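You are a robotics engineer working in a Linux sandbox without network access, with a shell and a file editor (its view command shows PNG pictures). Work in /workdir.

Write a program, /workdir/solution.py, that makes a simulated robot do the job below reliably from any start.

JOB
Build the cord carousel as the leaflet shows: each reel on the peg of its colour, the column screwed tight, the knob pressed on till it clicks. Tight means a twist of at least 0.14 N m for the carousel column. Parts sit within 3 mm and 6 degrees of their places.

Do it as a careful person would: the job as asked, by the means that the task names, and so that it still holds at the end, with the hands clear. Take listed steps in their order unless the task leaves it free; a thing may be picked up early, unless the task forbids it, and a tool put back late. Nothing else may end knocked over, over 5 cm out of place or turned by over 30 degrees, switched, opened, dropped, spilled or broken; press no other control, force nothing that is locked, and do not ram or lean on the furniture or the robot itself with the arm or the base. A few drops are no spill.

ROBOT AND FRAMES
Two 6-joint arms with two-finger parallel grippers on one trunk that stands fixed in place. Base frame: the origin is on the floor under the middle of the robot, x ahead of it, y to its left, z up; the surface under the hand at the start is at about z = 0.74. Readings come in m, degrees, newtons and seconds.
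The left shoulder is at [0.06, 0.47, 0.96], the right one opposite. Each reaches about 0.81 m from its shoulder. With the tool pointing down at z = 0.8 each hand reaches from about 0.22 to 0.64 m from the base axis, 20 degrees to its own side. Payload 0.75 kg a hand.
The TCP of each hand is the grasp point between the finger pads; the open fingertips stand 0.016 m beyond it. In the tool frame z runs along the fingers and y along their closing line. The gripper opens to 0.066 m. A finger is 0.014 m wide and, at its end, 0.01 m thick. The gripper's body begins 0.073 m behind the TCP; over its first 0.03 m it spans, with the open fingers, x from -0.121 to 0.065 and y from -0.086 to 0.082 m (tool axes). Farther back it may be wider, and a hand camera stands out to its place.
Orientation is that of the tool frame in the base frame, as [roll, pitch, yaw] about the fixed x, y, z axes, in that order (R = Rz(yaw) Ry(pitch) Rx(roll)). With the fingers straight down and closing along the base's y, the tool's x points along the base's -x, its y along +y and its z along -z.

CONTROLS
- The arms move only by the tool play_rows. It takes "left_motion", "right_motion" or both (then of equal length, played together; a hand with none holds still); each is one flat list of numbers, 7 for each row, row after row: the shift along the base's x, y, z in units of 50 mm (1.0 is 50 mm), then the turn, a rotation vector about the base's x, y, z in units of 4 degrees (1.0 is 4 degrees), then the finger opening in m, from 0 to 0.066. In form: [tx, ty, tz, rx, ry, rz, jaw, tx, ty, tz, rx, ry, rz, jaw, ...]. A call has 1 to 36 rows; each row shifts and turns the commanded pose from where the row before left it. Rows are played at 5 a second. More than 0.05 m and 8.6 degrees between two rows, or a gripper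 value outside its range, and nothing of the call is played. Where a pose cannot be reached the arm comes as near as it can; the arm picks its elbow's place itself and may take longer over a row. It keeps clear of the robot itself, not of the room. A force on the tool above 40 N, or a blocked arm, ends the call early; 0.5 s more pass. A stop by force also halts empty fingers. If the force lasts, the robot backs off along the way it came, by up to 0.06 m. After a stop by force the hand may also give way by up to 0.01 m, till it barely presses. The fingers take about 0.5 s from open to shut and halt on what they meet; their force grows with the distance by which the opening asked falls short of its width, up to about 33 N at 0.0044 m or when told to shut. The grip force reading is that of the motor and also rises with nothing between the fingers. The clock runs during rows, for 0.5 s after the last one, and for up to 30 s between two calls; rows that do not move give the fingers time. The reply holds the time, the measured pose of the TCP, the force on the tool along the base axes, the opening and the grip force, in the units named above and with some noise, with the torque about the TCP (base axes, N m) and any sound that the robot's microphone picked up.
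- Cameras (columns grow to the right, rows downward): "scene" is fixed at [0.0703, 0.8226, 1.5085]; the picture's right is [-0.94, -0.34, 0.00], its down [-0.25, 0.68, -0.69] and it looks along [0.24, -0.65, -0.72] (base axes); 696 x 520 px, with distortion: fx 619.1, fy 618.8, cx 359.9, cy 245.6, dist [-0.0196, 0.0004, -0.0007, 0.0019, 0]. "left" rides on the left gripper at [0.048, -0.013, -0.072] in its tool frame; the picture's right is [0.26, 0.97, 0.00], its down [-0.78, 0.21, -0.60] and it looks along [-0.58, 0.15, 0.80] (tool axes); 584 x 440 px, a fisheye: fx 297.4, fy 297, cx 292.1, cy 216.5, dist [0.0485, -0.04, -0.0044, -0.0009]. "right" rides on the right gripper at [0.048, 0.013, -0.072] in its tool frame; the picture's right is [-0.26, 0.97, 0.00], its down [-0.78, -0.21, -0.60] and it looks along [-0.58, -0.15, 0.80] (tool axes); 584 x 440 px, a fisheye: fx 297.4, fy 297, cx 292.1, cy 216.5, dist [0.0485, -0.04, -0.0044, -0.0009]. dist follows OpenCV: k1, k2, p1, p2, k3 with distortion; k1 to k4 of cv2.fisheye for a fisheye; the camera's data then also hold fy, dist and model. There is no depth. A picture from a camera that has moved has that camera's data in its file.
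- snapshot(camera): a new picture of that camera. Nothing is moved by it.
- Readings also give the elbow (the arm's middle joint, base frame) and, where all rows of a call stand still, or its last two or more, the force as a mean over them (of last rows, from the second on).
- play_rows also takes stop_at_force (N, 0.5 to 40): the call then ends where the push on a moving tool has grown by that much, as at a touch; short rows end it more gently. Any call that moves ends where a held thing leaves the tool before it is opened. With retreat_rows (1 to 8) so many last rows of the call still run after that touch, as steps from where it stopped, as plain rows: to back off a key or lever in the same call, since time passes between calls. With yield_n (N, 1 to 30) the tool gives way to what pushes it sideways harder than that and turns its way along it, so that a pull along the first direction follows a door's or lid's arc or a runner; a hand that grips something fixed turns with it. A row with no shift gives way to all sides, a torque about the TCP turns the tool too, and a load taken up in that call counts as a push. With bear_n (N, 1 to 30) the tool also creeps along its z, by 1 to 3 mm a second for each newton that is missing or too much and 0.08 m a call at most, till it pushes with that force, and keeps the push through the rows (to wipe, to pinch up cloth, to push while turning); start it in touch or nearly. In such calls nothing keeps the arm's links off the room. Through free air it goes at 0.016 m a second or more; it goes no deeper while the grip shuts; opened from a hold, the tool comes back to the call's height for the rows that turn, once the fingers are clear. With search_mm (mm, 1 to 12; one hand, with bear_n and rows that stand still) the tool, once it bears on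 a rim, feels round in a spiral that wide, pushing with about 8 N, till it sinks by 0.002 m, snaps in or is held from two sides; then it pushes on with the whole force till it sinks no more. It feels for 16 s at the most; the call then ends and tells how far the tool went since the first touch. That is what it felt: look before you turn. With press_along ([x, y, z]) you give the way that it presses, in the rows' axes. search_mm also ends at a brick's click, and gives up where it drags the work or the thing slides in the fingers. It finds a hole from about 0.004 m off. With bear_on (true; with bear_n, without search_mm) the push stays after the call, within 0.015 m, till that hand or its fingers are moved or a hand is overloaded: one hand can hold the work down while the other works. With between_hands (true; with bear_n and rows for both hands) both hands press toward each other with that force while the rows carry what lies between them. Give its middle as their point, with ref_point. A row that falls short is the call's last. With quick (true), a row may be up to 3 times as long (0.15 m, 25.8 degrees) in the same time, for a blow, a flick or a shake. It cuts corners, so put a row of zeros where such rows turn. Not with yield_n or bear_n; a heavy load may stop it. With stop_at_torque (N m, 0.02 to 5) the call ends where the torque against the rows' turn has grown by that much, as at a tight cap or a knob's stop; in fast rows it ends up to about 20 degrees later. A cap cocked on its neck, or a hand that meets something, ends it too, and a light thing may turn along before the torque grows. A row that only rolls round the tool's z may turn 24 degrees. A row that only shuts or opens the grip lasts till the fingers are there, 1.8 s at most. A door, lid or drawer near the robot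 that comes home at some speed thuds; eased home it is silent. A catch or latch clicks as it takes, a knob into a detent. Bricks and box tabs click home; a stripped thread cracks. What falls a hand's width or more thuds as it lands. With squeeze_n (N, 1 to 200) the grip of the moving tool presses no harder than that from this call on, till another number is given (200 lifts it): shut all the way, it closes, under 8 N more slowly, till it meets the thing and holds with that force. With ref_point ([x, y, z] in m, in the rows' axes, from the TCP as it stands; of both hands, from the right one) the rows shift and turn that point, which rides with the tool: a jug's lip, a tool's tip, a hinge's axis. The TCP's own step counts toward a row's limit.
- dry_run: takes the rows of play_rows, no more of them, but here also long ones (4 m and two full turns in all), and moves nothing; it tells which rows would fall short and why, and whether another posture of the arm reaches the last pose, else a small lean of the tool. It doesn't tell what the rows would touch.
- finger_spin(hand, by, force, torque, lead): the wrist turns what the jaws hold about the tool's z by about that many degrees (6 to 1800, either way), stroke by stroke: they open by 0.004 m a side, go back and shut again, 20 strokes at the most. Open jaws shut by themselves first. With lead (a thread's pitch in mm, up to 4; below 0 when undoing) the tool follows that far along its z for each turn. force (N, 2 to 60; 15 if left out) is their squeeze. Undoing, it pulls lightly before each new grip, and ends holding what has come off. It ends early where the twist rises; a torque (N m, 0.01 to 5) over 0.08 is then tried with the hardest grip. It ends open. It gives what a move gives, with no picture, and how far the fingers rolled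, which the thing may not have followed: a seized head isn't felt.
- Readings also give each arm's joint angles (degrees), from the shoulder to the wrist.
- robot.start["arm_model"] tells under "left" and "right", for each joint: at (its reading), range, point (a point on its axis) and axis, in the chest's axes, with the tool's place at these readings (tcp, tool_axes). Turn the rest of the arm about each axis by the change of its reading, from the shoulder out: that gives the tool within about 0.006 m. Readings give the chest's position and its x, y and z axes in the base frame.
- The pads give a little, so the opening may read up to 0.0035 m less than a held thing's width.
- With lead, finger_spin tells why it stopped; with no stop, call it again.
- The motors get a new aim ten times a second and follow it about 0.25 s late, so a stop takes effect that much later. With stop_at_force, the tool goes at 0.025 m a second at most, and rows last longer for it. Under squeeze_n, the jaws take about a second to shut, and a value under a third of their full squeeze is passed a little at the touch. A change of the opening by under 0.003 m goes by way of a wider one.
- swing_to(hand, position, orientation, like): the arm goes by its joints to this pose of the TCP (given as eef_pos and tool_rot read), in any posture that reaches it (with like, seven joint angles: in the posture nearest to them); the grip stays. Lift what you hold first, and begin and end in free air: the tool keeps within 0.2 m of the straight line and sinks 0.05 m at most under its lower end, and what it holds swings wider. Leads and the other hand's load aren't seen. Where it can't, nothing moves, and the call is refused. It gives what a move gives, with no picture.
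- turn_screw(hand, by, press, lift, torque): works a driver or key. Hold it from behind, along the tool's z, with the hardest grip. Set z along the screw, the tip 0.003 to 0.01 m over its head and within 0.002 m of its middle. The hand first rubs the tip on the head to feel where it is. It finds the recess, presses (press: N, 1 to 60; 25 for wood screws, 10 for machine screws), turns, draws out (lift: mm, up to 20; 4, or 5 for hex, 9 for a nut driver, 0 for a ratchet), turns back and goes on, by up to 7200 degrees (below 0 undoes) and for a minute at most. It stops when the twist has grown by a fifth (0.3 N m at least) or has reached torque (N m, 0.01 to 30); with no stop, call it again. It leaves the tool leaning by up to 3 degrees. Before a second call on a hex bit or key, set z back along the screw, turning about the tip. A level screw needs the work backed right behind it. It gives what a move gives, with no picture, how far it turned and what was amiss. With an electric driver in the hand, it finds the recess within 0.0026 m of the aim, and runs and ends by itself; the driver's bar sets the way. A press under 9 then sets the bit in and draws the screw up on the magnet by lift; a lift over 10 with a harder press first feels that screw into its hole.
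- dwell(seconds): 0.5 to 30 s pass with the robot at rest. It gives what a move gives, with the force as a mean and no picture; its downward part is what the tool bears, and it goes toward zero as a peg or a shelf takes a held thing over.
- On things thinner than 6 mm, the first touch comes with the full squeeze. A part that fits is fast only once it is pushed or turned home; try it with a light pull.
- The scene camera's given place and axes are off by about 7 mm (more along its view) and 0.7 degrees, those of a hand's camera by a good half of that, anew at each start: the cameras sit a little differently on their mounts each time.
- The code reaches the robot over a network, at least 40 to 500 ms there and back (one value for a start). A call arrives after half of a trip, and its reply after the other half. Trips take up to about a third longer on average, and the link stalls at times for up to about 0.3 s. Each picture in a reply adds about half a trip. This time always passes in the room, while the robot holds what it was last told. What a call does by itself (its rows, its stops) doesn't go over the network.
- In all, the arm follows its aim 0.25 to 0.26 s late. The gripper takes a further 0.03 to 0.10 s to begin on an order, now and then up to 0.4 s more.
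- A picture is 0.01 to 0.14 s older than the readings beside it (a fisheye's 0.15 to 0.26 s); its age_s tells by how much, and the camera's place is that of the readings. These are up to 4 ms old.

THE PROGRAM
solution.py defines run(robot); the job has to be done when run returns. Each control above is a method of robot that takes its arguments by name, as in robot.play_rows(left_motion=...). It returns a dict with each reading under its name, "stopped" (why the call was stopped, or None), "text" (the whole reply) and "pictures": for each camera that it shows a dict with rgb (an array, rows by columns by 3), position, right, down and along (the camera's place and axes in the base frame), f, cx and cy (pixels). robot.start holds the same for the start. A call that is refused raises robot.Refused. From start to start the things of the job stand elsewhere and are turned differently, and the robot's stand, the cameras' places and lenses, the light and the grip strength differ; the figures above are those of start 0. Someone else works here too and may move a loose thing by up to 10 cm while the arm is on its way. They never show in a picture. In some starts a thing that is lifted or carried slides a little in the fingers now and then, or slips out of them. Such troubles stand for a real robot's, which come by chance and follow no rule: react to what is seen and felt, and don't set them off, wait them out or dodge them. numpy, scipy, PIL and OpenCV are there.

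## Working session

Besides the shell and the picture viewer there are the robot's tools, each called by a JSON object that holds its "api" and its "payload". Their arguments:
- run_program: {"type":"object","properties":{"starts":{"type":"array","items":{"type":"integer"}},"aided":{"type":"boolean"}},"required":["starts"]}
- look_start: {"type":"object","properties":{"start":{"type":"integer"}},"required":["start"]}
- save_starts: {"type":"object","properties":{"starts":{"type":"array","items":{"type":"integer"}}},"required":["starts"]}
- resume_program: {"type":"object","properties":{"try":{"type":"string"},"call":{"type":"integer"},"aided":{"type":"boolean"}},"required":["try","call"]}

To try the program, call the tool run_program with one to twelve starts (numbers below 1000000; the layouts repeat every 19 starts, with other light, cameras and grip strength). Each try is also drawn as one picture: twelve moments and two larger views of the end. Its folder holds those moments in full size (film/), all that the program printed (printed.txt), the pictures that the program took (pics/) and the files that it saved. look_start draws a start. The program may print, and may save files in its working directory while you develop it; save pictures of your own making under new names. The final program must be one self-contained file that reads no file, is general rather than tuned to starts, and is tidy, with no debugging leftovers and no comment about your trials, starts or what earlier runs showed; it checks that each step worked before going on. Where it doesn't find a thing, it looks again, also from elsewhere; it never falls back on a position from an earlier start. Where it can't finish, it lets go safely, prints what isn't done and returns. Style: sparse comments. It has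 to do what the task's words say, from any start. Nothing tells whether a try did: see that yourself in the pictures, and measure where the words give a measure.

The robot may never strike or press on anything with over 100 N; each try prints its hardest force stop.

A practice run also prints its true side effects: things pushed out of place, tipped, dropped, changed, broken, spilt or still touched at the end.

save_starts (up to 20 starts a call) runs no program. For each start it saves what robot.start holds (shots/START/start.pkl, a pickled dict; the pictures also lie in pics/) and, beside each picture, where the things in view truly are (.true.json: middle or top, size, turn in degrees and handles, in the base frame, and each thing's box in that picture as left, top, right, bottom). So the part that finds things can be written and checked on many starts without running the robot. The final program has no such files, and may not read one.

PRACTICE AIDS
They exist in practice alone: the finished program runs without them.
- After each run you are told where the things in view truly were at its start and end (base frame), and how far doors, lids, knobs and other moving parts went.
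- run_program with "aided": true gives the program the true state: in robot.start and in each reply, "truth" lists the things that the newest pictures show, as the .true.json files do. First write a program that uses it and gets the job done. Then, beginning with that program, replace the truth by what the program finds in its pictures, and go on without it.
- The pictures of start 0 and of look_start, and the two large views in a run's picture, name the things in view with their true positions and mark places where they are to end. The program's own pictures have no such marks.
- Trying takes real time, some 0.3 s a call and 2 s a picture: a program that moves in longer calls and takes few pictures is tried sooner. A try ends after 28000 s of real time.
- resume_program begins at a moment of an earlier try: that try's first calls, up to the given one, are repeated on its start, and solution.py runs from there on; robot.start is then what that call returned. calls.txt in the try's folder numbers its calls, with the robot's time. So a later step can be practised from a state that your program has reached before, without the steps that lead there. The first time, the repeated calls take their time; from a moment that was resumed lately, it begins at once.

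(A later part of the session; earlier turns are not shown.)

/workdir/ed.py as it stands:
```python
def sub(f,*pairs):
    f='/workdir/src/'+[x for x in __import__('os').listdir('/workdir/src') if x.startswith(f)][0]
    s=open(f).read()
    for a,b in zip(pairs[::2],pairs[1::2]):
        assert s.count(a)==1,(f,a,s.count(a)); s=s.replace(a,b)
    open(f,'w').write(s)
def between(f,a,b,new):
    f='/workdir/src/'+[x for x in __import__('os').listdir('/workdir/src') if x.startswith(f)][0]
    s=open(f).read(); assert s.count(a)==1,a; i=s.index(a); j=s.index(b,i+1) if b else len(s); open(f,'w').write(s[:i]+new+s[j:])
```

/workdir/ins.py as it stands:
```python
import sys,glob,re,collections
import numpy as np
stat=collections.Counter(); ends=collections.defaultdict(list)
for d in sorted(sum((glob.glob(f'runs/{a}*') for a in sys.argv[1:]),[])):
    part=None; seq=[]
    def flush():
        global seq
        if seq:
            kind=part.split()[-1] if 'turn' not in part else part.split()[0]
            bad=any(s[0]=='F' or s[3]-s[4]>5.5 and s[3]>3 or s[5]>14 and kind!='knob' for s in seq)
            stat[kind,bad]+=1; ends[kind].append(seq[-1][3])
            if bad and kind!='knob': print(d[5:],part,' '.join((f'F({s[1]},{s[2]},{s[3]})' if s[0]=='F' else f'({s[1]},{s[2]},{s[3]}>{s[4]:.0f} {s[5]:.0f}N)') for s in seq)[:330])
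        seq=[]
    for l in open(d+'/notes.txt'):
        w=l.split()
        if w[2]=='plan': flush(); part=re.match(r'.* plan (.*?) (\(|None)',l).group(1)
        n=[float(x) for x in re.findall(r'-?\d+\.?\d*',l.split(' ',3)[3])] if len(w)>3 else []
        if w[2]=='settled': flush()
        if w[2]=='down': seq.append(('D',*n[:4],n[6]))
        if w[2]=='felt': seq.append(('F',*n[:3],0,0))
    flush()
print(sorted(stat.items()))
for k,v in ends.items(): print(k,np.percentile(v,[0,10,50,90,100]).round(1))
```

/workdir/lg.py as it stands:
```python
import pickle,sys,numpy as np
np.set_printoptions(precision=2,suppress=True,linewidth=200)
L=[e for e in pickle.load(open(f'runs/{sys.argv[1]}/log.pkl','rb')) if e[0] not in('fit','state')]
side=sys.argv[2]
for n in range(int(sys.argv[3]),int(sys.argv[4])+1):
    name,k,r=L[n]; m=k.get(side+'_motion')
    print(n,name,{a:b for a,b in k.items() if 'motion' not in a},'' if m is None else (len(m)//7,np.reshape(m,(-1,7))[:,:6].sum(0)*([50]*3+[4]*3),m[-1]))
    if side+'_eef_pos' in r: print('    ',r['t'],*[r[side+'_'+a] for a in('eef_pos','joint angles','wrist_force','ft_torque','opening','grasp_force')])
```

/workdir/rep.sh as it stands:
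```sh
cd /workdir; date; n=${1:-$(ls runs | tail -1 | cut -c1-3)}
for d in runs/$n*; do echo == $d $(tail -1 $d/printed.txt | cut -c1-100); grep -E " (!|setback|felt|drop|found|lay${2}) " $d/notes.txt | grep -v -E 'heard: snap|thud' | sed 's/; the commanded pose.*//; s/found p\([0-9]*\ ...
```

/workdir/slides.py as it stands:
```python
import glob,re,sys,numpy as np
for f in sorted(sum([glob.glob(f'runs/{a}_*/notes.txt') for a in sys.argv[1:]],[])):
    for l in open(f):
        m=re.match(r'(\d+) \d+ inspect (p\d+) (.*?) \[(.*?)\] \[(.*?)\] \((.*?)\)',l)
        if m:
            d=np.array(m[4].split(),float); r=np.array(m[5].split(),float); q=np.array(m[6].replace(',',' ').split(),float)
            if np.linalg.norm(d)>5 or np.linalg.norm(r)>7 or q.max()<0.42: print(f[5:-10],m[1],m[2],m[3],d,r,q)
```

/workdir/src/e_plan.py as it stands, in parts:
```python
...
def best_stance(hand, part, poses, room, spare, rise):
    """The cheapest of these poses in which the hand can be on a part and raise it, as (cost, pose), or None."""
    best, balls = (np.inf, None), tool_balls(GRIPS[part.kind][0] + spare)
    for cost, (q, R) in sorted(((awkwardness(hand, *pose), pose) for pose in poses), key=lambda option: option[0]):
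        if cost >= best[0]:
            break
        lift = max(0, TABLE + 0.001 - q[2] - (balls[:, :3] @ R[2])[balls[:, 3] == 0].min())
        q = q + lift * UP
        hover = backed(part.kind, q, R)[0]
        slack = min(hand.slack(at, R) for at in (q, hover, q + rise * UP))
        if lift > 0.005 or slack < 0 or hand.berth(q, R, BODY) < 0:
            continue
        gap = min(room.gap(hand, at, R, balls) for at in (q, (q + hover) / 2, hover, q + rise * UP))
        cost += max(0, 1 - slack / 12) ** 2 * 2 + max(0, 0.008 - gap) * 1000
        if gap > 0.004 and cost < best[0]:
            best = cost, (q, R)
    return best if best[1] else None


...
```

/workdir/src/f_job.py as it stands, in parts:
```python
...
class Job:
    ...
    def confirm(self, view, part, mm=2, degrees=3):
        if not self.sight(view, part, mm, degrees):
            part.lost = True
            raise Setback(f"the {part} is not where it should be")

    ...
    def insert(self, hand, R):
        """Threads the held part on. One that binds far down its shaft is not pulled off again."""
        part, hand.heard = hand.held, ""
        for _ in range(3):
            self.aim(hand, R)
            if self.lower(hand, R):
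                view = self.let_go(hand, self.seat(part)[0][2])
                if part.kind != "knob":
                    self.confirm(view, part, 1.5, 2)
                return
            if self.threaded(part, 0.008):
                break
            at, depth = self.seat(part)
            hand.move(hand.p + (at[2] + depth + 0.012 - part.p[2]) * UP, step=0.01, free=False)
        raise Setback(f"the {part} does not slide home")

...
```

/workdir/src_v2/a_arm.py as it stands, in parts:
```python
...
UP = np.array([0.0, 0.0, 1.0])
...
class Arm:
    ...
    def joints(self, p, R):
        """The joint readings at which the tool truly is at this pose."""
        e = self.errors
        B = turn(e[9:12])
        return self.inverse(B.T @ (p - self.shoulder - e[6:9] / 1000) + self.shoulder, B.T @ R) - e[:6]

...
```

{"api": "run_program", "payload": {"starts": [135,136,137,138,139,140,141,142,143,144,145,146]}}

```text
start 135: the program ran to its end; ended at 1089 s after 523 calls; force stops 1, the hardest at 40 N; side effects: none; picture: runs/028_start135/film.png
truly, at the start (base frame, m): carousel foot middle [0.299, -0.031, 0.775], turned 1.0 degrees; thrust ring middle [0.359, 0.099, 0.745], turned 107.0 degrees; large turntable middle [0.557, 0.267, 0.757], turned -81.0 degrees; satin cord reel middle [0.283, -0.346, 0.763], turned 102.0 degrees; satin cord reel middle [0.241, 0.31, 0.763], turned -103.0 degrees; satin cord reel middle [0.363, 0.432, 0.763], turned -12.0 degrees; satin cord reel middle [0.266, -0.173, 0.763], turned -8.0 degrees; satin cord reel middle [0.441, 0.04, 0.763], turned 5.0 degrees; small turntable middle [0.442, -0.309, 0.757], turned 161.0 degrees; satin cord reel middle [0.423, -0.046, 0.763], turned -93.0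 degrees; satin cord reel middle [0.379, 0.283, 0.763], turned -39.0 degrees; satin cord reel middle [0.586, -0.037, 0.763], turned -87.0 degrees; satin cord reel middle [0.388, 0.185, 0.763], turned -68.0 degrees; satin cord reel middle [0.273, -0.264, 0.763], turned 68.0 degrees; carousel column middle [0.519, -0.134, 0.787], turned -49.0 degrees; carousel knob middle [0.556, 0.069, 0.761], turned 124.0 degrees
truly, at the end (base frame, m): carousel foot middle [0.299, -0.031, 0.775], turned 1.0 degrees; large turntable middle [0.299, -0.031, 0.789], turned -125.0 degrees; satin cord reel middle [0.248, 0.004, 0.803], turned 105.0 degrees; satin cord reel middle [0.249, -0.07, 0.803], turned -110.0 degrees; satin cord reel middle [0.32, -0.091, 0.803], turned -118.0 degrees; satin cord reel middle [0.363, -0.03, 0.803], turned -10.0 degrees; satin cord reel middle [0.317, 0.029, 0.803], turned -31.0 degrees; small turntable middle [0.299, -0.031, 0.87], turned -156.0 degrees; satin cord reel middle [0.273, 0.026, 0.884], turned -38.0 degrees; satin cord reel middle [0.237, -0.038, 0.884], turned -80.0 degrees; satin cord reel middle [0.286, -0.092, 0.884], turned -79.0 degrees; satin cord reel middle [0.353, -0.063, 0.884], turned -113.0 degrees; satin cord reel middle [0.345, 0.01, 0.884], turned 71.0 degrees; carousel knob middle [0.299, -0.031, 0.899], turned 99.0 degrees
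done

start 136: the program ran to its end; ended at 932 s after 503 calls; force stops 0; side effects: none; picture: runs/028_start136/film.png
truly, at the start (base frame, m): carousel foot middle [0.423, 0.195, 0.775], turned -101.0 degrees; thrust ring middle [0.638, 0.338, 0.745], turned 92.0 degrees; large turntable middle [0.592, 0.509, 0.757], turned 175.0 degrees; satin cord reel middle [0.401, -0.063, 0.763], turned -85.0 degrees; satin cord reel middle [0.26, 0.199, 0.763], turned -25.0 degrees; satin cord reel middle [0.359, 0.491, 0.763], turned -58.0 degrees; satin cord reel middle [0.324, -0.173, 0.763], turned -105.0 degrees; satin cord reel middle [0.441, 0.431, 0.763], turned -5.0 degrees; small turntable middle [0.535, -0.058, 0.757], turned 90.0 degrees; satin cord reel middle [0.337, 0.055, 0.763], turned -78.0 degrees; satin cord reel middle [0.351, 0.604, 0.763], turned 15.0 degrees; satin cord reel middle [0.445, -0.239, 0.763], turned -167.0 degrees; satin cord reel middle [0.297, 0.389, 0.763], turned 0.0 degrees; satin cord reel middle [0.314, -0.074, 0.763], turned -35.0 degrees; carousel column middle [0.446, 0.326, 0.787], turned 95.0 degrees; carousel knob middle [0.642, 0.144, 0.761], turned 45.0 degrees
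truly, at the end (base frame, m): carousel foot middle [0.423, 0.195, 0.775], turned -101.0 degrees; large turntable middle [0.423, 0.195, 0.789], turned 136.0 degrees; satin cord reel middle [0.394, 0.251, 0.803], turned -8.0 degrees; satin cord reel middle [0.362, 0.184, 0.803], turned -117.0 degrees; small turntable middle [0.423, 0.195, 0.87], turned 66.0 degrees; satin cord reel middle [0.48, 0.17, 0.884], turned -34.0 degrees; satin cord reel middle [0.465, 0.242, 0.884], turned -41.0 degrees; satin cord reel middle [0.391, 0.25, 0.884], turned -92.0 degrees; satin cord reel middle [0.361, 0.182, 0.884], turned -37.0 degrees; satin cord reel middle [0.416, 0.133, 0.884], turned -13.0 degrees; carousel knob middle [0.423, 0.195, 0.899], turned 38.0 degrees
done

start 137: the program ran to its end; ended at 1009 s after 511 calls; force stops 0; side effects: none; picture: runs/028_start137/film.png
truly, at the start (base frame, m): carousel foot middle [0.362, 0.034, 0.775], turned -89.0 degrees; thrust ring middle [0.495, 0.132, 0.745], turned 168.0 degrees; large turntable middle [0.485, 0.27, 0.757], turned -94.0 degrees; satin cord reel middle [0.271, -0.141, 0.763], turned 82.0 degrees; satin cord reel middle [0.265, 0.484, 0.763], turned -25.0 degrees; satin cord reel middle [0.269, 0.379, 0.763], turned -24.0 degrees; satin cord reel middle [0.441, -0.339, 0.763], turned -59.0 degrees; satin cord reel middle [0.343, 0.225, 0.763], turned 89.0 degrees; small turntable middle [0.503, -0.171, 0.757], turned -12.0 degrees; satin cord reel middle [0.247, 0.192, 0.763], turned 5.0 degrees; satin cord reel middle [0.467, 0.422, 0.763], turned 155.0 degrees; satin cord reel middle [0.347, -0.219, 0.763], turned -4.0 degrees; satin cord reel middle [0.261, 0.267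, 0.763], turned 19.0 degrees; satin cord reel middle [0.343, -0.323, 0.763], turned 38.0 degrees; carousel column middle [0.241, 0.113, 0.787], turned 148.0 degrees; carousel knob middle [0.576, 0.082, 0.761], turned -44.0 degrees
truly, at the end (base frame, m): carousel foot middle [0.362, 0.034, 0.775], turned -89.0 degrees; large turntable middle [0.362, 0.034, 0.789], turned -126.0 degrees; satin cord reel middle [0.311, 0.072, 0.803], turned 88.0 degrees; satin cord reel middle [0.311, -0.002, 0.803], turned -90.0 degrees; satin cord reel middle [0.382, -0.025, 0.803], turned -105.0 degrees; satin cord reel middle [0.425, 0.035, 0.803], turned 0.0 degrees; small turntable middle [0.362, 0.034, 0.87], turned 15.0 degrees; satin cord reel middle [0.379, -0.026, 0.884], turned 78.0 degrees; satin cord reel middle [0.424, 0.031, 0.884], turned 112.0 degrees; satin cord reel middle [0.384, 0.094, 0.884], turned 75.0 degrees; satin cord reel middle [0.312, 0.074, 0.884], turned 31.0 degrees; satin cord reel middle [0.31, 0.0, 0.884], turned 110.0 degrees; carousel knob middle [0.362, 0.034, 0.899], turned -63.0 degrees
done

start 138: the program ran to its end; ended at 1023 s after 526 calls; force stops 0; side effects: none; picture: runs/028_start138/film.png
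truly, at the start (base frame, m): carousel foot middle [0.41, 0.1, 0.775], turned -90.0 degrees; thrust ring middle [0.293, 0.086, 0.745], turned -61.0 degrees; large turntable middle [0.576, 0.35, 0.757], turned 173.0 degrees; satin cord reel middle [0.351, -0.087, 0.763], turned -162.0 degrees; satin cord reel middle [0.275, 0.16, 0.763], turned -143.0 degrees; satin cord reel middle [0.303, 0.456, 0.763], turned 142.0 degrees; satin cord reel middle [0.438, -0.292, 0.763], turned -131.0 degrees; satin cord reel middle [0.421, 0.251, 0.763], turned -71.0 degrees; small turntable middle [0.585, -0.127, 0.757], turned 9.0 degrees; satin cord reel middle [0.287, -0.012, 0.763], turned 105.0 degrees; satin cord reel middle [0.401, 0.361, 0.763], turned -41.0 degrees; satin cord reel middle [0.413, -0.168, 0.763], turned 13.0 degrees; satin cord reel middle [0.309, 0.37, 0.763], turned 31.0 degrees; satin cord reel middle [0.311, -0.17, 0.763], turned -138.0 degrees; carousel column middle [0.547, 0.03, 0.787], turned -101.0 degrees; carousel knob middle [0.641, 0.088, 0.761], turned 44.0 degrees
truly, at the end (base frame, m): carousel foot middle [0.41, 0.1, 0.775], turned -90.0 degrees; large turntable middle [0.41, 0.1, 0.789], turned 135.0 degrees; satin cord reel middle [0.455, 0.144, 0.803], turned -140.0 degrees; satin cord reel middle [0.382, 0.156, 0.803], turned -133.0 degrees; satin cord reel middle [0.348, 0.09, 0.803], turned 92.0 degrees; small turntable middle [0.41, 0.1, 0.87], turned 11.0 degrees; satin cord reel middle [0.423, 0.038, 0.884], turned 157.0 degrees; satin cord reel middle [0.473, 0.092, 0.884], turned -23.0 degrees; satin cord reel middle [0.437, 0.156, 0.884], turned 94.0 degrees; satin cord reel middle [0.365, 0.142, 0.884], turned 19.0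 degrees; satin cord reel middle [0.355, 0.069, 0.884], turned -90.0 degrees; carousel knob middle [0.41, 0.1, 0.899], turned 31.0 degrees
done

start 139: the program ran to its end; ended at 994 s after 536 calls; force stops 0; side effects: none; picture: runs/028_start139/film.png
truly, at the start (base frame, m): carousel foot middle [0.41, 0.05, 0.775], turned -90.0 degrees; thrust ring middle [0.636, 0.139, 0.745], turned 32.0 degrees; large turntable middle [0.569, 0.371, 0.757], turned -174.0 degrees; satin cord reel middle [0.391, -0.111, 0.763], turned -145.0 degrees; satin cord reel middle [0.403, 0.221, 0.763], turned -127.0 degrees; satin cord reel middle [0.289, 0.342, 0.763], turned 19.0 degrees; satin cord reel middle [0.379, -0.264, 0.763], turned 39.0 degrees; satin cord reel middle [0.263, 0.01, 0.763], turned -153.0 degrees; small turntable middle [0.571, -0.193, 0.757], turned -51.0 degrees; satin cord reel middle [0.312, 0.185, 0.763], turned 28.0 degrees; satin cord reel middle [0.402, 0.379, 0.763], turned -19.0 degrees; satin cord reel middle [0.261, -0.259, 0.763], turned 51.0 degrees; satin cord reel middle [0.303, 0.439, 0.763], turned -59.0 degrees; satin cord reel middle [0.37, -0.363, 0.763], turned 95.0 degrees; carousel column middle [0.547, 0.041, 0.787], turned -153.0 degrees; carousel knob middle [0.491, 0.202, 0.761], turned -138.0 degrees
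truly, at the end (base frame, m): carousel foot middle [0.408, 0.051, 0.775], turned -91.0 degrees; large turntable middle [0.408, 0.051, 0.789], turned 149.0 degrees; satin cord reel middle [0.366, 0.099, 0.803], turned -141.0 degrees; satin cord reel middle [0.413, -0.011, 0.803], turned 34.0 degrees; small turntable middle [0.408, 0.05, 0.87], turned -22.0 degrees; satin cord reel middle [0.384, -0.007, 0.884], turned 47.0 degrees; satin cord reel middle [0.455, 0.01, 0.884], turned -64.0 degrees; satin cord reel middle [0.461, 0.083, 0.884], turned 118.0 degrees; satin cord reel middle [0.393, 0.111, 0.884], turned -99.0 degrees; satin cord reel middle [0.345, 0.055, 0.884], turned -162.0 degrees; carousel knob middle [0.408, 0.051, 0.899], turned 155.0 degrees
done

start 140: the program ran to its end; ended at 980 s after 508 calls; force stops 0; side effects: none; picture: runs/028_start140/film.png
truly, at the start (base frame, m): carousel foot middle [0.409, 0.158, 0.775], turned -93.0 degrees; thrust ring middle [0.588, 0.034, 0.745], turned -164.0 degrees; large turntable middle [0.532, 0.38, 0.757], turned -12.0 degrees; satin cord reel middle [0.343, -0.245, 0.763], turned 61.0 degrees; satin cord reel middle [0.262, 0.253, 0.763], turned -8.0 degrees; satin cord reel middle [0.433, 0.57, 0.763], turned -132.0 degrees; satin cord reel middle [0.327, -0.108, 0.763], turned 59.0 degrees; satin cord reel middle [0.341, 0.297, 0.763], turned 53.0 degrees; small turntable middle [0.54, -0.179, 0.757], turned 97.0 degrees; satin cord reel middle [0.374, 0.012, 0.763], turned -86.0 degrees; satin cord reel middle [0.342, 0.526, 0.763], turned -146.0 degrees; satin cord reel middle [0.276, -0.017, 0.763], turned 130.0 degrees; satin cord reel middle [0.259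, 0.41, 0.763], turned 166.0 degrees; satin cord reel middle [0.236, 0.072, 0.763], turned -147.0 degrees; carousel column middle [0.525, -0.011, 0.787], turned 76.0 degrees; carousel knob middle [0.618, 0.099, 0.761], turned -151.0 degrees
truly, at the end (base frame, m): large turntable middle [0.409, 0.158, 0.789], turned -41.0 degrees; satin cord reel middle [0.47, 0.171, 0.803], turned 154.0 degrees; satin cord reel middle [0.415, 0.22, 0.803], turned 88.0 degrees; small turntable middle [0.409, 0.158, 0.87], turned -174.0 degrees; satin cord reel middle [0.402, 0.22, 0.884], turned -19.0 degrees; satin cord reel middle [0.347, 0.171, 0.884], turned 120.0 degrees; satin cord reel middle [0.378, 0.103, 0.884], turned 148.0 degrees; satin cord reel middle [0.451, 0.112, 0.884], turned 142.0 degrees; satin cord reel middle [0.466, 0.183, 0.884], turned -177.0 degrees; carousel knob middle [0.409, 0.158, 0.899], turned -159.0 degrees
done

start 141: the program ran to its end; ended at 1099 s after 491 calls; force stops 0; side effects: none; picture: runs/028_start141/film.png
truly, at the start (base frame, m): carousel foot middle [0.36, 0.052, 0.775], turned -88.0 degrees; thrust ring middle [0.541, 0.107, 0.745], turned -114.0 degrees; large turntable middle [0.52, 0.264, 0.757], turned 84.0 degrees; satin cord reel middle [0.243, -0.169, 0.763], turned -147.0 degrees; satin cord reel middle [0.233, 0.131, 0.763], turned -170.0 degrees; satin cord reel middle [0.236, 0.376, 0.763], turned -167.0 degrees; satin cord reel middle [0.248, -0.265, 0.763], turned -9.0 degrees; satin cord reel middle [0.351, 0.259, 0.763], turned 68.0 degrees; small turntable middle [0.536, -0.217, 0.757], turned -80.0 degrees; satin cord reel middle [0.302, -0.075, 0.763], turned -85.0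 degrees; satin cord reel middle [0.329, 0.44, 0.763], turned -69.0 degrees; satin cord reel middle [0.374, -0.152, 0.763], turned 11.0 degrees; satin cord reel middle [0.266, 0.234, 0.763], turned 46.0 degrees; satin cord reel middle [0.363, -0.363, 0.763], turned -98.0 degrees; carousel column middle [0.62, 0.002, 0.787], turned 85.0 degrees; carousel knob middle [0.559, 0.039, 0.761], turned -8.0 degrees
truly, at the end (base frame, m): carousel foot middle [0.36, 0.052, 0.775], turned -88.0 degrees; large turntable middle [0.36, 0.052, 0.789], turned 56.0 degrees; satin cord reel middle [0.41, 0.091, 0.803], turned -178.0 degrees; satin cord reel middle [0.339, 0.111, 0.803], turned 169.0 degrees; satin cord reel middle [0.298, 0.05, 0.803], turned 21.0 degrees; small turntable middle [0.36, 0.052, 0.87], turned -46.0 degrees; satin cord reel middle [0.314, 0.009, 0.884], turned -68.0 degrees; satin cord reel middle [0.387, -0.004, 0.884], turned -70.0 degrees; satin cord reel middle [0.422, 0.062, 0.884], turned 60.0 degrees; satin cord reel middle [0.37, 0.115, 0.884], turned 24.0 degrees; satin cord reel middle [0.304, 0.082, 0.884], turned -4.0 degrees; carousel knob middle [0.36, 0.052, 0.899], turned -22.0 degrees
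done

start 142: the program ran to its end; ended at 1210 s after 610 calls; force stops 0; side effects: none; picture: runs/028_start142/film.png
truly, at the start (base frame, m): carousel foot middle [0.46, 0.05, 0.775], turned -90.0 degrees; thrust ring middle [0.331, 0.041, 0.745], turned -164.0 degrees; large turntable middle [0.627, 0.254, 0.757], turned 8.0 degrees; satin cord reel middle [0.431, -0.375, 0.763], turned -92.0 degrees; satin cord reel middle [0.322, 0.238, 0.763], turned -41.0 degrees; satin cord reel middle [0.408, 0.321, 0.763], turned -156.0 degrees; satin cord reel middle [0.358, -0.177, 0.763], turned 148.0 degrees; satin cord reel middle [0.45, 0.216, 0.763], turned 71.0 degrees; small turntable middle [0.619, -0.294, 0.757], turned -151.0 degrees; satin cord reel middle [0.358, -0.094, 0.763], turned -32.0 degrees; satin cord reel middle [0.519, 0.458, 0.763], turned 99.0 degrees; satin cord reel middle [0.451, -0.101, 0.763], turned -29.0 degrees; satin cord reel middle [0.387, 0.415, 0.763], turned -51.0 degrees; satin cord reel middle [0.36, -0.294, 0.763], turned -67.0 degrees; carousel column middle [0.59, -0.059, 0.787], turned 94.0 degrees; carousel knob middle [0.616, 0.062, 0.761], turned 128.0 degrees
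truly, at the end (base frame, m): carousel foot middle [0.46, 0.05, 0.775], turned -90.0 degrees; large turntable middle [0.46, 0.05, 0.789], turned -15.0 degrees; satin cord reel middle [0.444, -0.01, 0.803], turned -52.0 degrees; satin cord reel middle [0.512, 0.016, 0.803], turned -46.0 degrees; satin cord reel middle [0.398, 0.047, 0.803], turned 41.0 degrees; small turntable middle [0.46, 0.05, 0.87], turned -111.0 degrees; satin cord reel middle [0.401, 0.072, 0.884], turned 0.0 degrees; satin cord reel middle [0.421, 0.001, 0.884], turned 54.0 degrees; satin cord reel middle [0.494, -0.002, 0.884], turned -34.0 degrees; satin cord reel middle [0.52, 0.067, 0.884], turned -128.0 degrees; satin cord reel middle [0.464, 0.113, 0.884], turned -109.0 degrees; carousel knob middle [0.46, 0.05, 0.899], turned 155.0 degrees
done

start 143: the program ran to its end; ended at 918 s after 500 calls; force stops 0; side effects: none; picture: runs/028_start143/film.png
truly, at the start (base frame, m): carousel foot middle [0.36, 0.05, 0.775], turned -90.0 degrees; thrust ring middle [0.489, -0.027, 0.745], turned -8.0 degrees; large turntable middle [0.475, 0.348, 0.757], turned 89.0 degrees; satin cord reel middle [0.334, -0.342, 0.763], turned 71.0 degrees; satin cord reel middle [0.341, 0.181, 0.763], turned 172.0 degrees; satin cord reel middle [0.276, 0.427, 0.763], turned -88.0 degrees; satin cord reel middle [0.239, -0.367, 0.763], turned -140.0 degrees; satin cord reel middle [0.235, 0.137, 0.763], turned -72.0 degrees; small turntable middle [0.526, -0.173, 0.757], turned 89.0 degrees; satin cord reel middle [0.564, 0.069, 0.763], turned 3.0 degrees; satin cord reel middle [0.446, 0.183, 0.763], turned 20.0 degrees; satin cord reel middle [0.355, -0.183, 0.763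], turned -22.0 degrees; satin cord reel middle [0.305, 0.266, 0.763], turned 38.0 degrees; satin cord reel middle [0.259, -0.201, 0.763], turned -28.0 degrees; carousel column middle [0.489, 0.092, 0.787], turned 133.0 degrees; carousel knob middle [0.275, -0.082, 0.761], turned -76.0 degrees
truly, at the end (base frame, m): carousel foot middle [0.36, 0.05, 0.775], turned -90.0 degrees; large turntable middle [0.36, 0.05, 0.789], turned 54.0 degrees; satin cord reel middle [0.341, 0.11, 0.803], turned -129.0 degrees; satin cord reel middle [0.297, 0.05, 0.803], turned 149.0 degrees; small turntable middle [0.36, 0.05, 0.87], turned 120.0 degrees; satin cord reel middle [0.415, 0.081, 0.884], turned -3.0 degrees; satin cord reel middle [0.347, 0.112, 0.884], turned -42.0 degrees; satin cord reel middle [0.298, 0.057, 0.884], turned -2.0 degrees; satin cord reel middle [0.335, -0.007, 0.884], turned 16.0 degrees; satin cord reel middle [0.407, 0.008, 0.884], turned -100.0 degrees; carousel column middle [0.36, 0.05, 0.844], turned 120.0 degrees; carousel knob middle [0.36, 0.05, 0.899], turned -113.0 degrees
done

start 144: the program ran to its end; ended at 1031 s after 536 calls; force stops 0; side effects: none; picture: runs/028_start144/film.png
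truly, at the start (base frame, m): carousel foot middle [0.352, 0.158, 0.775], turned -89.0 degrees; thrust ring middle [0.477, 0.188, 0.745], turned 167.0 degrees; large turntable middle [0.585, 0.427, 0.757], turned 10.0 degrees; satin cord reel middle [0.267, -0.144, 0.763], turned -98.0 degrees; satin cord reel middle [0.604, 0.113, 0.763], turned 45.0 degrees; satin cord reel middle [0.285, 0.544, 0.763], turned -137.0 degrees; satin cord reel middle [0.359, -0.155, 0.763], turned 11.0 degrees; satin cord reel middle [0.369, 0.419, 0.763], turned 79.0 degrees; small turntable middle [0.511, -0.156, 0.757], turned 177.0 degrees; satin cord reel middle [0.259, -0.006, 0.763], turned -94.0 degrees; satin cord reel middle [0.383, 0.299, 0.763], turned -161.0 degrees; satin cord reel middle [0.436, 0.012, 0.763], turned 18.0 degrees; satin cord reel middle [0.293, 0.294, 0.763], turned 25.0 degrees; satin cord reel middle [0.3, -0.239, 0.763], turned 15.0 degrees; carousel column middle [0.52, 0.05, 0.787], turned 6.0 degrees; carousel knob middle [0.341, 0.003, 0.761], turned 73.0 degrees
truly, at the end (base frame, m): carousel foot middle [0.352, 0.158, 0.775], turned -89.0 degrees; large turntable middle [0.352, 0.158, 0.789], turned -32.0 degrees; satin cord reel middle [0.409, 0.182, 0.803], turned 154.0 degrees; satin cord reel middle [0.347, 0.221, 0.803], turned -2.0 degrees; satin cord reel middle [0.29, 0.174, 0.803], turned 12.0 degrees; small turntable middle [0.352, 0.159, 0.87], turned 172.0 degrees; satin cord reel middle [0.36, 0.221, 0.884], turned -69.0 degrees; satin cord reel middle [0.295, 0.186, 0.884], turned 92.0 degrees; satin cord reel middle [0.308, 0.113, 0.884], turned 15.0 degrees; satin cord reel middle [0.381, 0.104, 0.884], turned 61.0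 degrees; satin cord reel middle [0.413, 0.17, 0.884], turned 40.0 degrees; carousel knob middle [0.352, 0.158, 0.899], turned 109.0 degrees
done

start 145: the program ran to its end; ended at 965 s after 523 calls; force stops 0; side effects: none; picture: runs/028_start145/film.png
truly, at the start (base frame, m): carousel foot middle [0.396, 0.136, 0.775], turned -97.0 degrees; thrust ring middle [0.533, 0.073, 0.745], turned -52.0 degrees; large turntable middle [0.548, 0.369, 0.757], turned -1.0 degrees; satin cord reel middle [0.24, 0.197, 0.763], turned 118.0 degrees; satin cord reel middle [0.26, 0.288, 0.763], turned -62.0 degrees; satin cord reel middle [0.264, 0.467, 0.763], turned -168.0 degrees; satin cord reel middle [0.514, -0.226, 0.763], turned -33.0 degrees; satin cord reel middle [0.4, 0.543, 0.763], turned -109.0 degrees; small turntable middle [0.414, -0.075, 0.757], turned -96.0 degrees; satin cord reel middle [0.371, 0.326, 0.763], turned 56.0 degrees; satin cord reel middle [0.366, 0.455, 0.763], turned -65.0 degrees; satin cord reel middle [0.37, -0.279, 0.763], turned -128.0 degrees; satin cord reel middle [0.261, 0.385, 0.763], turned 27.0 degrees; satin cord reel middle [0.253, -0.001, 0.763], turned 139.0 degrees; carousel column middle [0.613, 0.151, 0.787], turned 25.0 degrees; carousel knob middle [0.543, 0.2, 0.761], turned -106.0 degrees
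truly, at the end (base frame, m): carousel foot middle [0.396, 0.136, 0.775], turned -97.0 degrees; large turntable middle [0.396, 0.136, 0.789], turned -35.0 degrees; satin cord reel middle [0.395, 0.199, 0.803], turned 57.0 degrees; satin cord reel middle [0.337, 0.154, 0.803], turned 155.0 degrees; small turntable middle [0.396, 0.136, 0.87], turned -84.0 degrees; satin cord reel middle [0.334, 0.13, 0.884], turned 24.0 degrees; satin cord reel middle [0.383, 0.074, 0.884], turned -113.0 degrees; satin cord reel middle [0.451, 0.104, 0.884], turned -68.0 degrees; satin cord reel middle [0.443, 0.178, 0.884], turned 12.0 degrees; satin cord reel middle [0.371, 0.193, 0.884], turned -170.0 degrees; carousel knob middle [0.396, 0.136, 0.899], turned -133.0 degrees
done

start 146: the program ran to its end; ended at 1046 s after 519 calls; force stops 0; side effects: none; picture: runs/028_start146/film.png
truly, at the start (base frame, m): carousel foot middle [0.378, -0.025, 0.775], turned -98.0 degrees; thrust ring middle [0.562, 0.032, 0.745], turned -63.0 degrees; large turntable middle [0.591, 0.21, 0.757], turned -5.0 degrees; satin cord reel middle [0.587, -0.099, 0.763], turned 67.0 degrees; satin cord reel middle [0.311, 0.168, 0.763], turned -35.0 degrees; satin cord reel middle [0.512, 0.39, 0.763], turned -17.0 degrees; satin cord reel middle [0.39, -0.398, 0.763], turned 16.0 degrees; satin cord reel middle [0.423, 0.205, 0.763], turned 10.0 degrees; small turntable middle [0.556, -0.349, 0.757], turned 176.0 degrees; satin cord reel middle [0.311, -0.165, 0.763], turned 36.0 degrees; satin cord reel middle [0.373, 0.306, 0.763], turned -36.0 degrees; satin cord reel middle [0.409, -0.286, 0.763], turned -10.0 degrees; satin cord reel middle [0.428,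 0.433, 0.763], turned 43.0 degrees; satin cord reel middle [0.295, -0.344, 0.763], turned -131.0 degrees; carousel column middle [0.39, -0.152, 0.787], turned -175.0 degrees; carousel knob middle [0.412, 0.126, 0.761], turned 15.0 degrees
truly, at the end (base frame, m): carousel foot middle [0.377, -0.026, 0.775], turned -99.0 degrees; large turntable middle [0.377, -0.026, 0.789], turned -38.0 degrees; satin cord reel middle [0.338, -0.075, 0.803], turned 84.0 degrees; satin cord reel middle [0.412, -0.078, 0.803], turned -68.0 degrees; satin cord reel middle [0.438, -0.009, 0.803], turned -62.0 degrees; satin cord reel middle [0.38, 0.037, 0.803], turned 48.0 degrees; satin cord reel middle [0.318, -0.004, 0.803], turned -41.0 degrees; small turntable middle [0.377, -0.027, 0.87], turned -140.0 degrees; satin cord reel middle [0.337, 0.022, 0.884], turned 74.0 degrees; satin cord reel middle [0.319, -0.051, 0.884], turned -70.0 degrees; satin cord reel middle [0.381, -0.089, 0.884], turned -14.0 degrees; satin cord reel middle [0.438, -0.042, 0.884], turned 44.0 degrees; satin cord reel middle [0.411, 0.026, 0.884], turned -92.0 degrees; carousel knob middle [0.377, -0.026, 0.899], turned 87.0 degrees
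done
```

```bash
cd /workdir; bash rep.sh 028 | cut -c1-130 | grep -v -E "held thing left|torque grew|it sank"; python ins.py 028 | cut -c1-200; python slides.py 028 | grep -v column | cut -c1-110; grep -B12 -A8 "passed its limit" runs/028_start135/notes.txt | cut -c1-150
```

```text
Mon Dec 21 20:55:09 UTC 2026
== runs/028_start135 done
427 900 ! play_rows stopped in row 7 (right hand): the force on the tool passed its limit at 40 N (the readings are from after the
428 901 right arm was held up: stopped in row 7 (right hand): the force on the tool passed its limit at 40 N (the readings are fro
348 734 twists [ 0. 31. 41.]
== runs/028_start136 done
333 632 twists [ 0.  26.  25.  19.  26.  59.9]
== runs/028_start137 done
344 687 twists [ 0.  21.1 23.1 36.1 20.2 38.1 42.1]
== runs/028_start138 done
429 842 blue reel GONE
435 852 found p109 blue reel [  8.1 -72.8  -0. ] 0.0 False
521 1013 felt left [ 0.1 -0.1  1.2]
339 651 twists [ 0.  19.9 23.  21.  24.  29.  46. ]
== runs/028_start139 done
355 654 twists [ 0.  28.1 28.  23.1 28.1 34.  48.1]
== runs/028_start140 done
354 694 twists [ 0.  17.8 39.  35.  38.9 51. ]
== runs/028_start141 done
324 729 twists [ 0.  22.1 30.9 29.  31.  30.  23.9 28.1 37.1 41. ]
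== runs/028_start142 done
139 305 orange reel GONE
145 317 found p49 orange reel [ 15.8 -62.8  -0. ] 0.0 False
416 819 twists [ 0.  22.3 27.8 30.2 30.1 35.8 33.  34.3 33.6 35.7 34.  42.2]
== runs/028_start143 done
329 614 twists [ 0.  26.1 20.1 20.1 38.  52.2]
== runs/028_start144 done
373 695 small turntable GONE
385 746 found p89 small turntable [ -0.6  -1.8 -37.2] 0.09 True
344 640 twists [ 0.  24.  16.  21.  19.  20.  26.  27.  18.  33.  19.  38.  31.  29.  36.  25.  38.  37.9 27.9 42.9]
== runs/028_start145 done
389 728 green reel GONE
395 738 found p94 green reel [-51.4 -41.4  -0. ] 0.0 False
363 676 twists [ 0.  36.1 37.2 52. ]
== runs/028_start146 done
52 138 ring GONE
58 151 found p26 ring [-75.7  16.2  -0. ] 0.0 False
350 716 twists [ 0.  31.7 28.8 33.8 28.7 35.9 35.8 34.8 35.8 34.8 37.8 34.8 35.8 39.8 57.8]
028_start137 yellow reel (1.5,-0.3,22.1>20 4N) (0.5,-0.7,13.7>12 4N) (-0.7,-1.1,10.0>4 2N) (0.3,-1.7,3.2>0 2N) (0.6,-0.4,1.0>-2 1N)
028_start142 orange reel (1.6,0.2,22.4>18 4N) (2.6,-0.2,18.5>12 5N) (1.4,0.3,12.2>9 4N) (1.6,0.2,6.4>2 4N) (1.7,-1.2,2.5>-2 3N) (1.0,-0.9,-2.2>-5 5N)
[(('column', False), 12), (('knob', False), 9), (('knob', True), 3), (('large', False), 12), (('reel', False), 118), (('reel', True), 2), (('ring', False), 12), (('small', False), 12)]
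ring [-0.5 -0.3  0.2  1.3  1.8]
large [0.1 0.3 0.8 1.6 1.7]
reel [-2.2 -1.1  0.1  1.   2.6]
column [0.  0.2 0.4 1.3 1.4]
small [0.4 0.5 0.8 1.5 1.9]
knob [0.6 0.8 1.2 1.7 1.7]
028_start141 451 p110 black reel [-4.3  0.6  2.8] [ 0.3 -1.8 -0.1] [0.73 0.71]
028_start142 127 p44 red reel [-0.9  0.   5.2] [-0.2 -3.5  0. ] [0.71 0.67]
028_start142 573 p131 black reel [0.8 0.  5.7] [-0.1 -0.9  0. ] [0.69 0.68]
028_start146 385 p91 green reel [ 2.1 -0.1  7.1] [ 0.5  0.  -0.1] [0.53 0.65]
408 858 inspect p98 teal reel [ 0.2 -0.1  0.3] [-0.2  0.1 -0. ] (0.68, 0.63)
408 858 sight p98 small turntable [0.1 1.2 0. ] [0.  0.  3.3] (0.69, 370.0)
411 862 inspect p99 teal reel [0.2 0.  0.2] [-0.1  0.1 -0. ] (0.69, 0.65)
411 862 over left [-2.4 -0.   8.4]
415 868 settled left [-1.1 -0.1  4.6]
416 869 down left [-0.7 -1.3 20.5] 21 [-0.7, 0.7, 3.6]
417 870 down left [ 0.1 -2.8 15.5] 11 [5.2, -16.5, 0.8]
418 872 down left [ 0.2 -2.4  8.8] 6 [1.8, -4.7, 3.6]
419 873 down left [ 0.1 -2.1  0.1] -1 [0.9, -3.6, 4.5]
422 877 sight p100 teal reel [-0.1  1.5  0. ] [0. 0. 0.] (0.81, 183.0)
422 877 plan blue reel (4.6, 'right', 23)
426 898 sight p101 blue reel [0.  0.2 0. ] [0. 0. 0.] (0.65, 192.0)
427 900 ! play_rows stopped in row 7 (right hand): the force on the tool passed its limit at 40 N (the readings are from after the stop); the commande
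428 901 setback the right arm was held up: stopped in row 7 (right hand): the force on the tool passed its limit at 40 N (the readings are from after 
428 901 plan blue reel (5.2, 'right', 30)
430 906 sight p102 blue reel [0.9 0.4 0. ] [0. 0. 0.] (0.67, 196.0)
432 909 sight p103 blue reel [-0.8 -0.4  0. ] [0. 0. 0.] (0.57, 247.0)
432 909 grasp right [-0.4  1.8 -0.5]
434 912 shut right 48.0
436 914 inspect p104 blue reel [-2.3  0.3  1.3] [ 0.3 -1.7 -0.2] (0.73, 0.69)
439 927 inspect p105 blue reel [ 1.9  0.4 -1.7] [ 0.   0.9 -0. ] (0.7, 0.67)
439 927 sight p105 small turntable [ 0.1 -0.8  0. ] [0.  0.  0.7] (0.68, 285.0)
```

```bash
cd /workdir; python lg.py 028_start135 right 425 433 | cut -c1-150; awk '$1>=360 && $1<=386' runs/028_start144/notes.txt | cut -c1-150; python lg.py 028_start144 right 366 374 | cut -c1-150;  awk '$1>=510' runs/028_start138/notes.txt | cut -c1-150
```

```text
425 play_rows {} (35, array([ 270.63,  460.8 , -175.88,    5.76,  -21.67,   46.48]), 0.066)
     897.7 [0.5771, -0.0385, 0.8175] [39.9, 62.0, 0.0, 37.6, -0.4, 55.2, 0.5] [-13.4, -11.7, 2.4] [-0.14, 0.16, 0.0] 0.066 0.1
426 snapshot {'camera': 'right'} 
427 play_rows {} (7, array([  6.53,   5.47, -43.2 ,   0.07,   0.38,  -0.04]), 0.066)
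     900.3 [0.5886, -0.0293, 0.7985] [39.9, 68.2, 0.0, 29.4, -0.3, 55.5, 0.4] [-12.6, -10.0, 1.1] [0.1, -0.16, 0.0] 0.066 0.1
428 swing_to {'hand': 'right', 'position': [0.5918045740683356, -0.02380495628290847, 0.8200594880808074], 'orientation': [179.9570154921716, 28.92886
     901.2 [0.5877, -0.0298, 0.7949] [39.9, 68.4, 0.0, 29.7, -0.3, 55.4, 0.4] [14.9, 11.9, -2.8] [-0.09, 0.2, 0.01] 0.066 0.0
429 play_rows {} (18, array([-12.28, -10.99,  30.84,   4.09,  -4.9 ,  -0.18]), 0.066)
     906.5 [0.5739, -0.0395, 0.82] [40.0, 54.6, 0.0, 54.3, -0.3, 38.6, 0.7] [16.7, 13.5, -4.1] [-0.14, 0.12, 0.02] 0.066 0.2
430 snapshot {'camera': 'right'} 
431 play_rows {} (5, array([  9.48,   6.73, -62.8 ,  -0.93,   1.12,   0.13]), 0.066)
     908.6 [0.5842, -0.0312, 0.7766] [40.0, 62.5, 0.0, 47.3, -0.2, 37.7, 0.6] [-13.7, -10.5, 2.7] [0.18, -0.13, 0.01] 0.066 0.1
432 snapshot {'camera': 'right'} 
433 play_rows {} (2, array([ 2.61,  0.83, 20.61,  0.76, -1.31,  0.05]), 0.066)
     910.2 [0.5842, -0.0321, 0.7753] [40.0, 62.6, 0.0, 47.2, -0.5, 37.7, 0.6] [13.1, 9.8, -6.9] [0.01, 0.1, -0.03] 0.066 0.0
361 681 inspect p82 small turntable [0.1 0.  0.3] [-0.1  0.  -0. ] (0.71, 0.67)
361 681 over right [-1.  -1.2 -1.1]
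365 686 settled right [ 1.1 -0.3  4.3]
366 687 down right [ 0.8  1.9 34.7] 32 [0.4, 1.8, 6.4]
367 688 down right [ 0.5  1.6 24.4] 25 [2.6, 5.2, 4.5]
368 689 down right [ 0.3  0.6 14.5] 14 [1.3, 3.6, 2.0]
369 691 down right [0.1 0.8 6.8] 5 [2.6, 5.0, 2.5]
370 692 down right [0.8 2.  1.9] -2 [-9.9, -22.5, 0.7]
373 695 sight p83 small turntable [-0.3 -1.6  0. ] [0.  0.  6.6] (0.27, 393.0)
373 695 setback the small turntable is not where it should be
375 701 sight p84 large turntable [-2.  -0.8  0. ] [0.  0.  1.6] (0.08, 529.0)
377 704 sight p85 large turntable [-0.6 -0.4  0. ] [  0.    0.  -71.3] (0.11, 533.0)
379 709 sight p86 large turntable [-0.3 -0.2  0. ] [  0.    0.  -72.2] (0.04, 523.0)
379 709 find small turntable [(0.24, array([752.8, 115. , 740. ])), (0.21, array([744.7, 210.4, 740. ])), (0.19, array([758.3,  20. , 740. ]))]
379 709 hunt 0.8 [351.4 158.4 865.3] 0.07
381 737 sight p87 large turntable [-0.1 -0.2  0. ] [ 0.   0.  -6.4] (0.06, 635.0)
383 741 sight p88 large turntable [-0.3 -0.4  0. ] [ 0.   0.  -0.7] (0.13, 621.0)
385 746 sight p89 large turntable [-1.3  0.2  0. ] [0.  0.  0.3] (0.09, 626.0)
385 746 close 0.79 [351.5 158.6 865.3] 0.1
385 746 found p89 small turntable [ -0.6  -1.8 -37.2] [0. 0. 0.] 0.09 True
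385 746 plan green reel (0.0, 'left', 0)
366 play_rows {} (3, array([ -0.81,  -0.29, -35.27,  -1.97,   0.9 ,  -0.  ]), 0.0)
     686.9 [0.3451, 0.1632, 0.9179] [66.2, 51.5, 0.0, 43.5, -2.0, 46.8, -2.4] [0.4, 1.8, 6.4] [-0.23, 0.22, -0.01] 0.0273 33.5
367 play_rows {} (3, array([-0.29,  0.16, -7.1 ,  0.  ,  0.  ,  0.05]), 0.0)
     688.2 [0.3448, 0.163, 0.9076] [66.2, 51.9, 0.0, 44.5, -2.0, 45.6, -2.3] [2.6, 5.2, 4.5] [-0.19, 0.18, 0.04] 0.0272 32.9
368 play_rows {} (3, array([ -0.23,   0.15, -10.3 ,   0.  ,   0.01,   0.06]), 0.0)
     689.4 [0.3444, 0.162, 0.8977] [66.2, 52.0, 0.0, 46.3, -2.2, 43.7, -2.1] [1.3, 3.6, 2.0] [-0.16, 0.19, -0.01] 0.0267 33.1
369 play_rows {} (3, array([ -0.37,   0.18, -10.01,   0.13,   0.36,   0.48]), 0.0)
     690.6 [0.3443, 0.1619, 0.89] [66.1, 52.1, 0.0, 47.5, -1.5, 42.0, -2.8] [2.6, 5.0, 2.5] [-0.24, -0.04, 0.03] 0.0267 32.9
370 play_rows {} (3, array([ 2.51,  3.76,  2.81,  1.02, -0.84, -0.46]), 0.0)
     691.8 [0.345, 0.1631, 0.8851] [66.0, 52.8, 0.0, 47.2, -1.5, 41.7, -2.8] [-9.9, -22.5, 0.7] [0.03, -0.01, 0.02] 0.0266 33.1
371 play_rows {} (4, array([0., 0., 0., 0., 0., 0.]), 0.038)
     693.4 [0.3457, 0.1644, 0.8873] [66.0, 52.9, 0.0, 46.8, -1.5, 41.7, -2.8] [-6.0, -14.9, 0.9] [-0.21, 0.06, -0.01] 0.0383 0.1
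372 play_rows {} (5, array([ -4.85, -11.24,  47.92,   0.83,  -0.37,  -0.09]), 0.038)
     695.0 [0.3428, 0.1561, 0.9189] [66.2, 48.7, 0.0, 48.7, -2.4, 44.0, -1.8] [8.6, 19.3, -1.9] [0.23, -0.08, -0.01] 0.0383 0.0
373 snapshot {'camera': 'right'} 
374 play_rows {} (22, array([-47.18, -79.73,  62.54,  -1.26,   1.16,   0.16]), 0.066)
     700.6 [0.2962, 0.0773, 0.9881] [67.3, 25.0, 0.0, 76.5, -2.7, 41.1, -0.5] [6.0, 14.2, 0.9] [-0.26, 0.07, 0.01] 0.0662 0.1
511 991 inspect p131 knob [ 0.9 -0.8 -2.9] [ 1.   0.9 -0.6] (0.68, 0.63)
511 991 sight p131 small turntable [-0.4 -0.   0. ] [0.  0.  1.2] (0.65, 685.0)
514 995 inspect p132 knob [ 0.2  0.4 -0.2] [-0.  -0.4  0. ] (0.63, 0.6)
514 995 over left [0.8 0.3 8.6]
516 997 settled left [0.1 0.3 3. ]
517 998 down left [ 2.  -2.8 14.5] 6 [-0.2, -0.3, 12.3]
518 998 inspect p133 knob [-0.6 -0.4  0.5] [ 0.3 -2.  -0.2] (0.65, 0.6)
519 1000 down left [ 2.3 -3.8 14.2] 4 [-5.7, 6.3, 6.5]
520 1012 ! play_rows stopped in row 3 (left hand): it sank and bears again, or is held from two sides; the commanded pose is now the measured one hear
521 1013 felt left [ 0.1 -0.1  1.2]
```

```bash
cd /workdir; python - <<'E'
from ed import *
sub('e','''        cost += max(0, 1 - slack / 12) ** 2 * 2 + max(0, 0.008 - gap) * 1000
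''','''        bend = min(hand.joints(at, R)[2] for at in (q, q + rise * UP))
        cost += 2 * max(0, 1 - slack / 12) ** 2 + 4 * max(0, (52 - bend) / 25) ** 2 + 1000 * max(0, 0.008 - gap)
''')
sub('f','''                    self.confirm(view, part, 1.5, 2)
                return
''','''                    self.confirm(view, part, 1.5, 4)
                return
''')
E
ls t*.py; for f in t7 t8 t9 t10 t11; do echo "== $f"; head -3 $f.py | cut -c1-200; done; grep -h "found" runs/0{16,18,19,20,22,25,28}*/notes.txt | awk '$NF=="False"' | sed 's/.*found p[0-9]* //' | cut -d']' -f1 | tr '\n' ';'
```

```text
t10.py
t11.py
t12.py
t13.py
t14.py
t15.py
t16.py
t2.py
t4.py
t5.py
t6.py
t7.py
t8.py
t9.py
== t7
# offline dry run of the planner: parts are teleported, ways are only computed
from off import *
import off
== t8
from vw import *
crops=[]
for run in ['018_start0','018_start9','018_start11']:
== t9
# offline test of hunt on the drop runs
from vw import *
def tpose(t,kind):
== t10
from off import *
import off
class R0:
== t11
from off import *
from lay import truth
H,V,T=load('022_start113')
orange reel [-15.9  36.6  -0. ;yellow reel [-27.2  35.9  -0. ;white reel [-0.6 25.9 -0. ;red reel [-19.8 -42.7 -40. ;column [46.9 20.3 -0. ;green reel [ -53.    17.5 -121. ;ring [ 22.1  41.7 -12.7;yellow reel [-15.   37.4  -0. ;column [14.4 25.6 -0. ;green reel [-51.1  55.1  -0. ;teal reel [60.4 -7.3 -0. ;blue reel [ 16.4 -64.2  -0. ;knob [34.6 23.  -0. ;red reel [ 31.1 -46.3  -0. ;small turntable [-0.9 -0.2 -0. ;pink reel [ 33.  -58.7  -0. ;red reel [10.8 53.8 -0. ;pink reel [ 22.7 -30.8  -0. ;green reel [-52.6  -2.7  -0. ;purple reel [ 77.5 -27.1  -0. ;teal reel [-90.3 -24.1  -0. ;large turntable [-1.2  0.8 -0. ;large turntable [55.2 36.2 -0. ;red reel [28.  70.8 -0. ;purple reel [ 2.3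 81.6 -0. ;pink reel [-24. -38.  -0.;white reel [76.8  6.8 -0. ;ring [ 34.1 -86.7  -0. ;pink reel [-43.  -28.3  -0. ;ring [36.9 90.4 -0. ;white reel [ 3.3 66.4 -0. ;large turntable [-0.8  0.  -0. ;orange reel [ 3.8 56.1 -0. ;blue reel [  8.1 -72.8  -0. ;orange reel [ 15.8 -62.8  -0. ;green reel [-51.4 -41.4  -0. ;ring [-75.7  16.2  -0. ;
```

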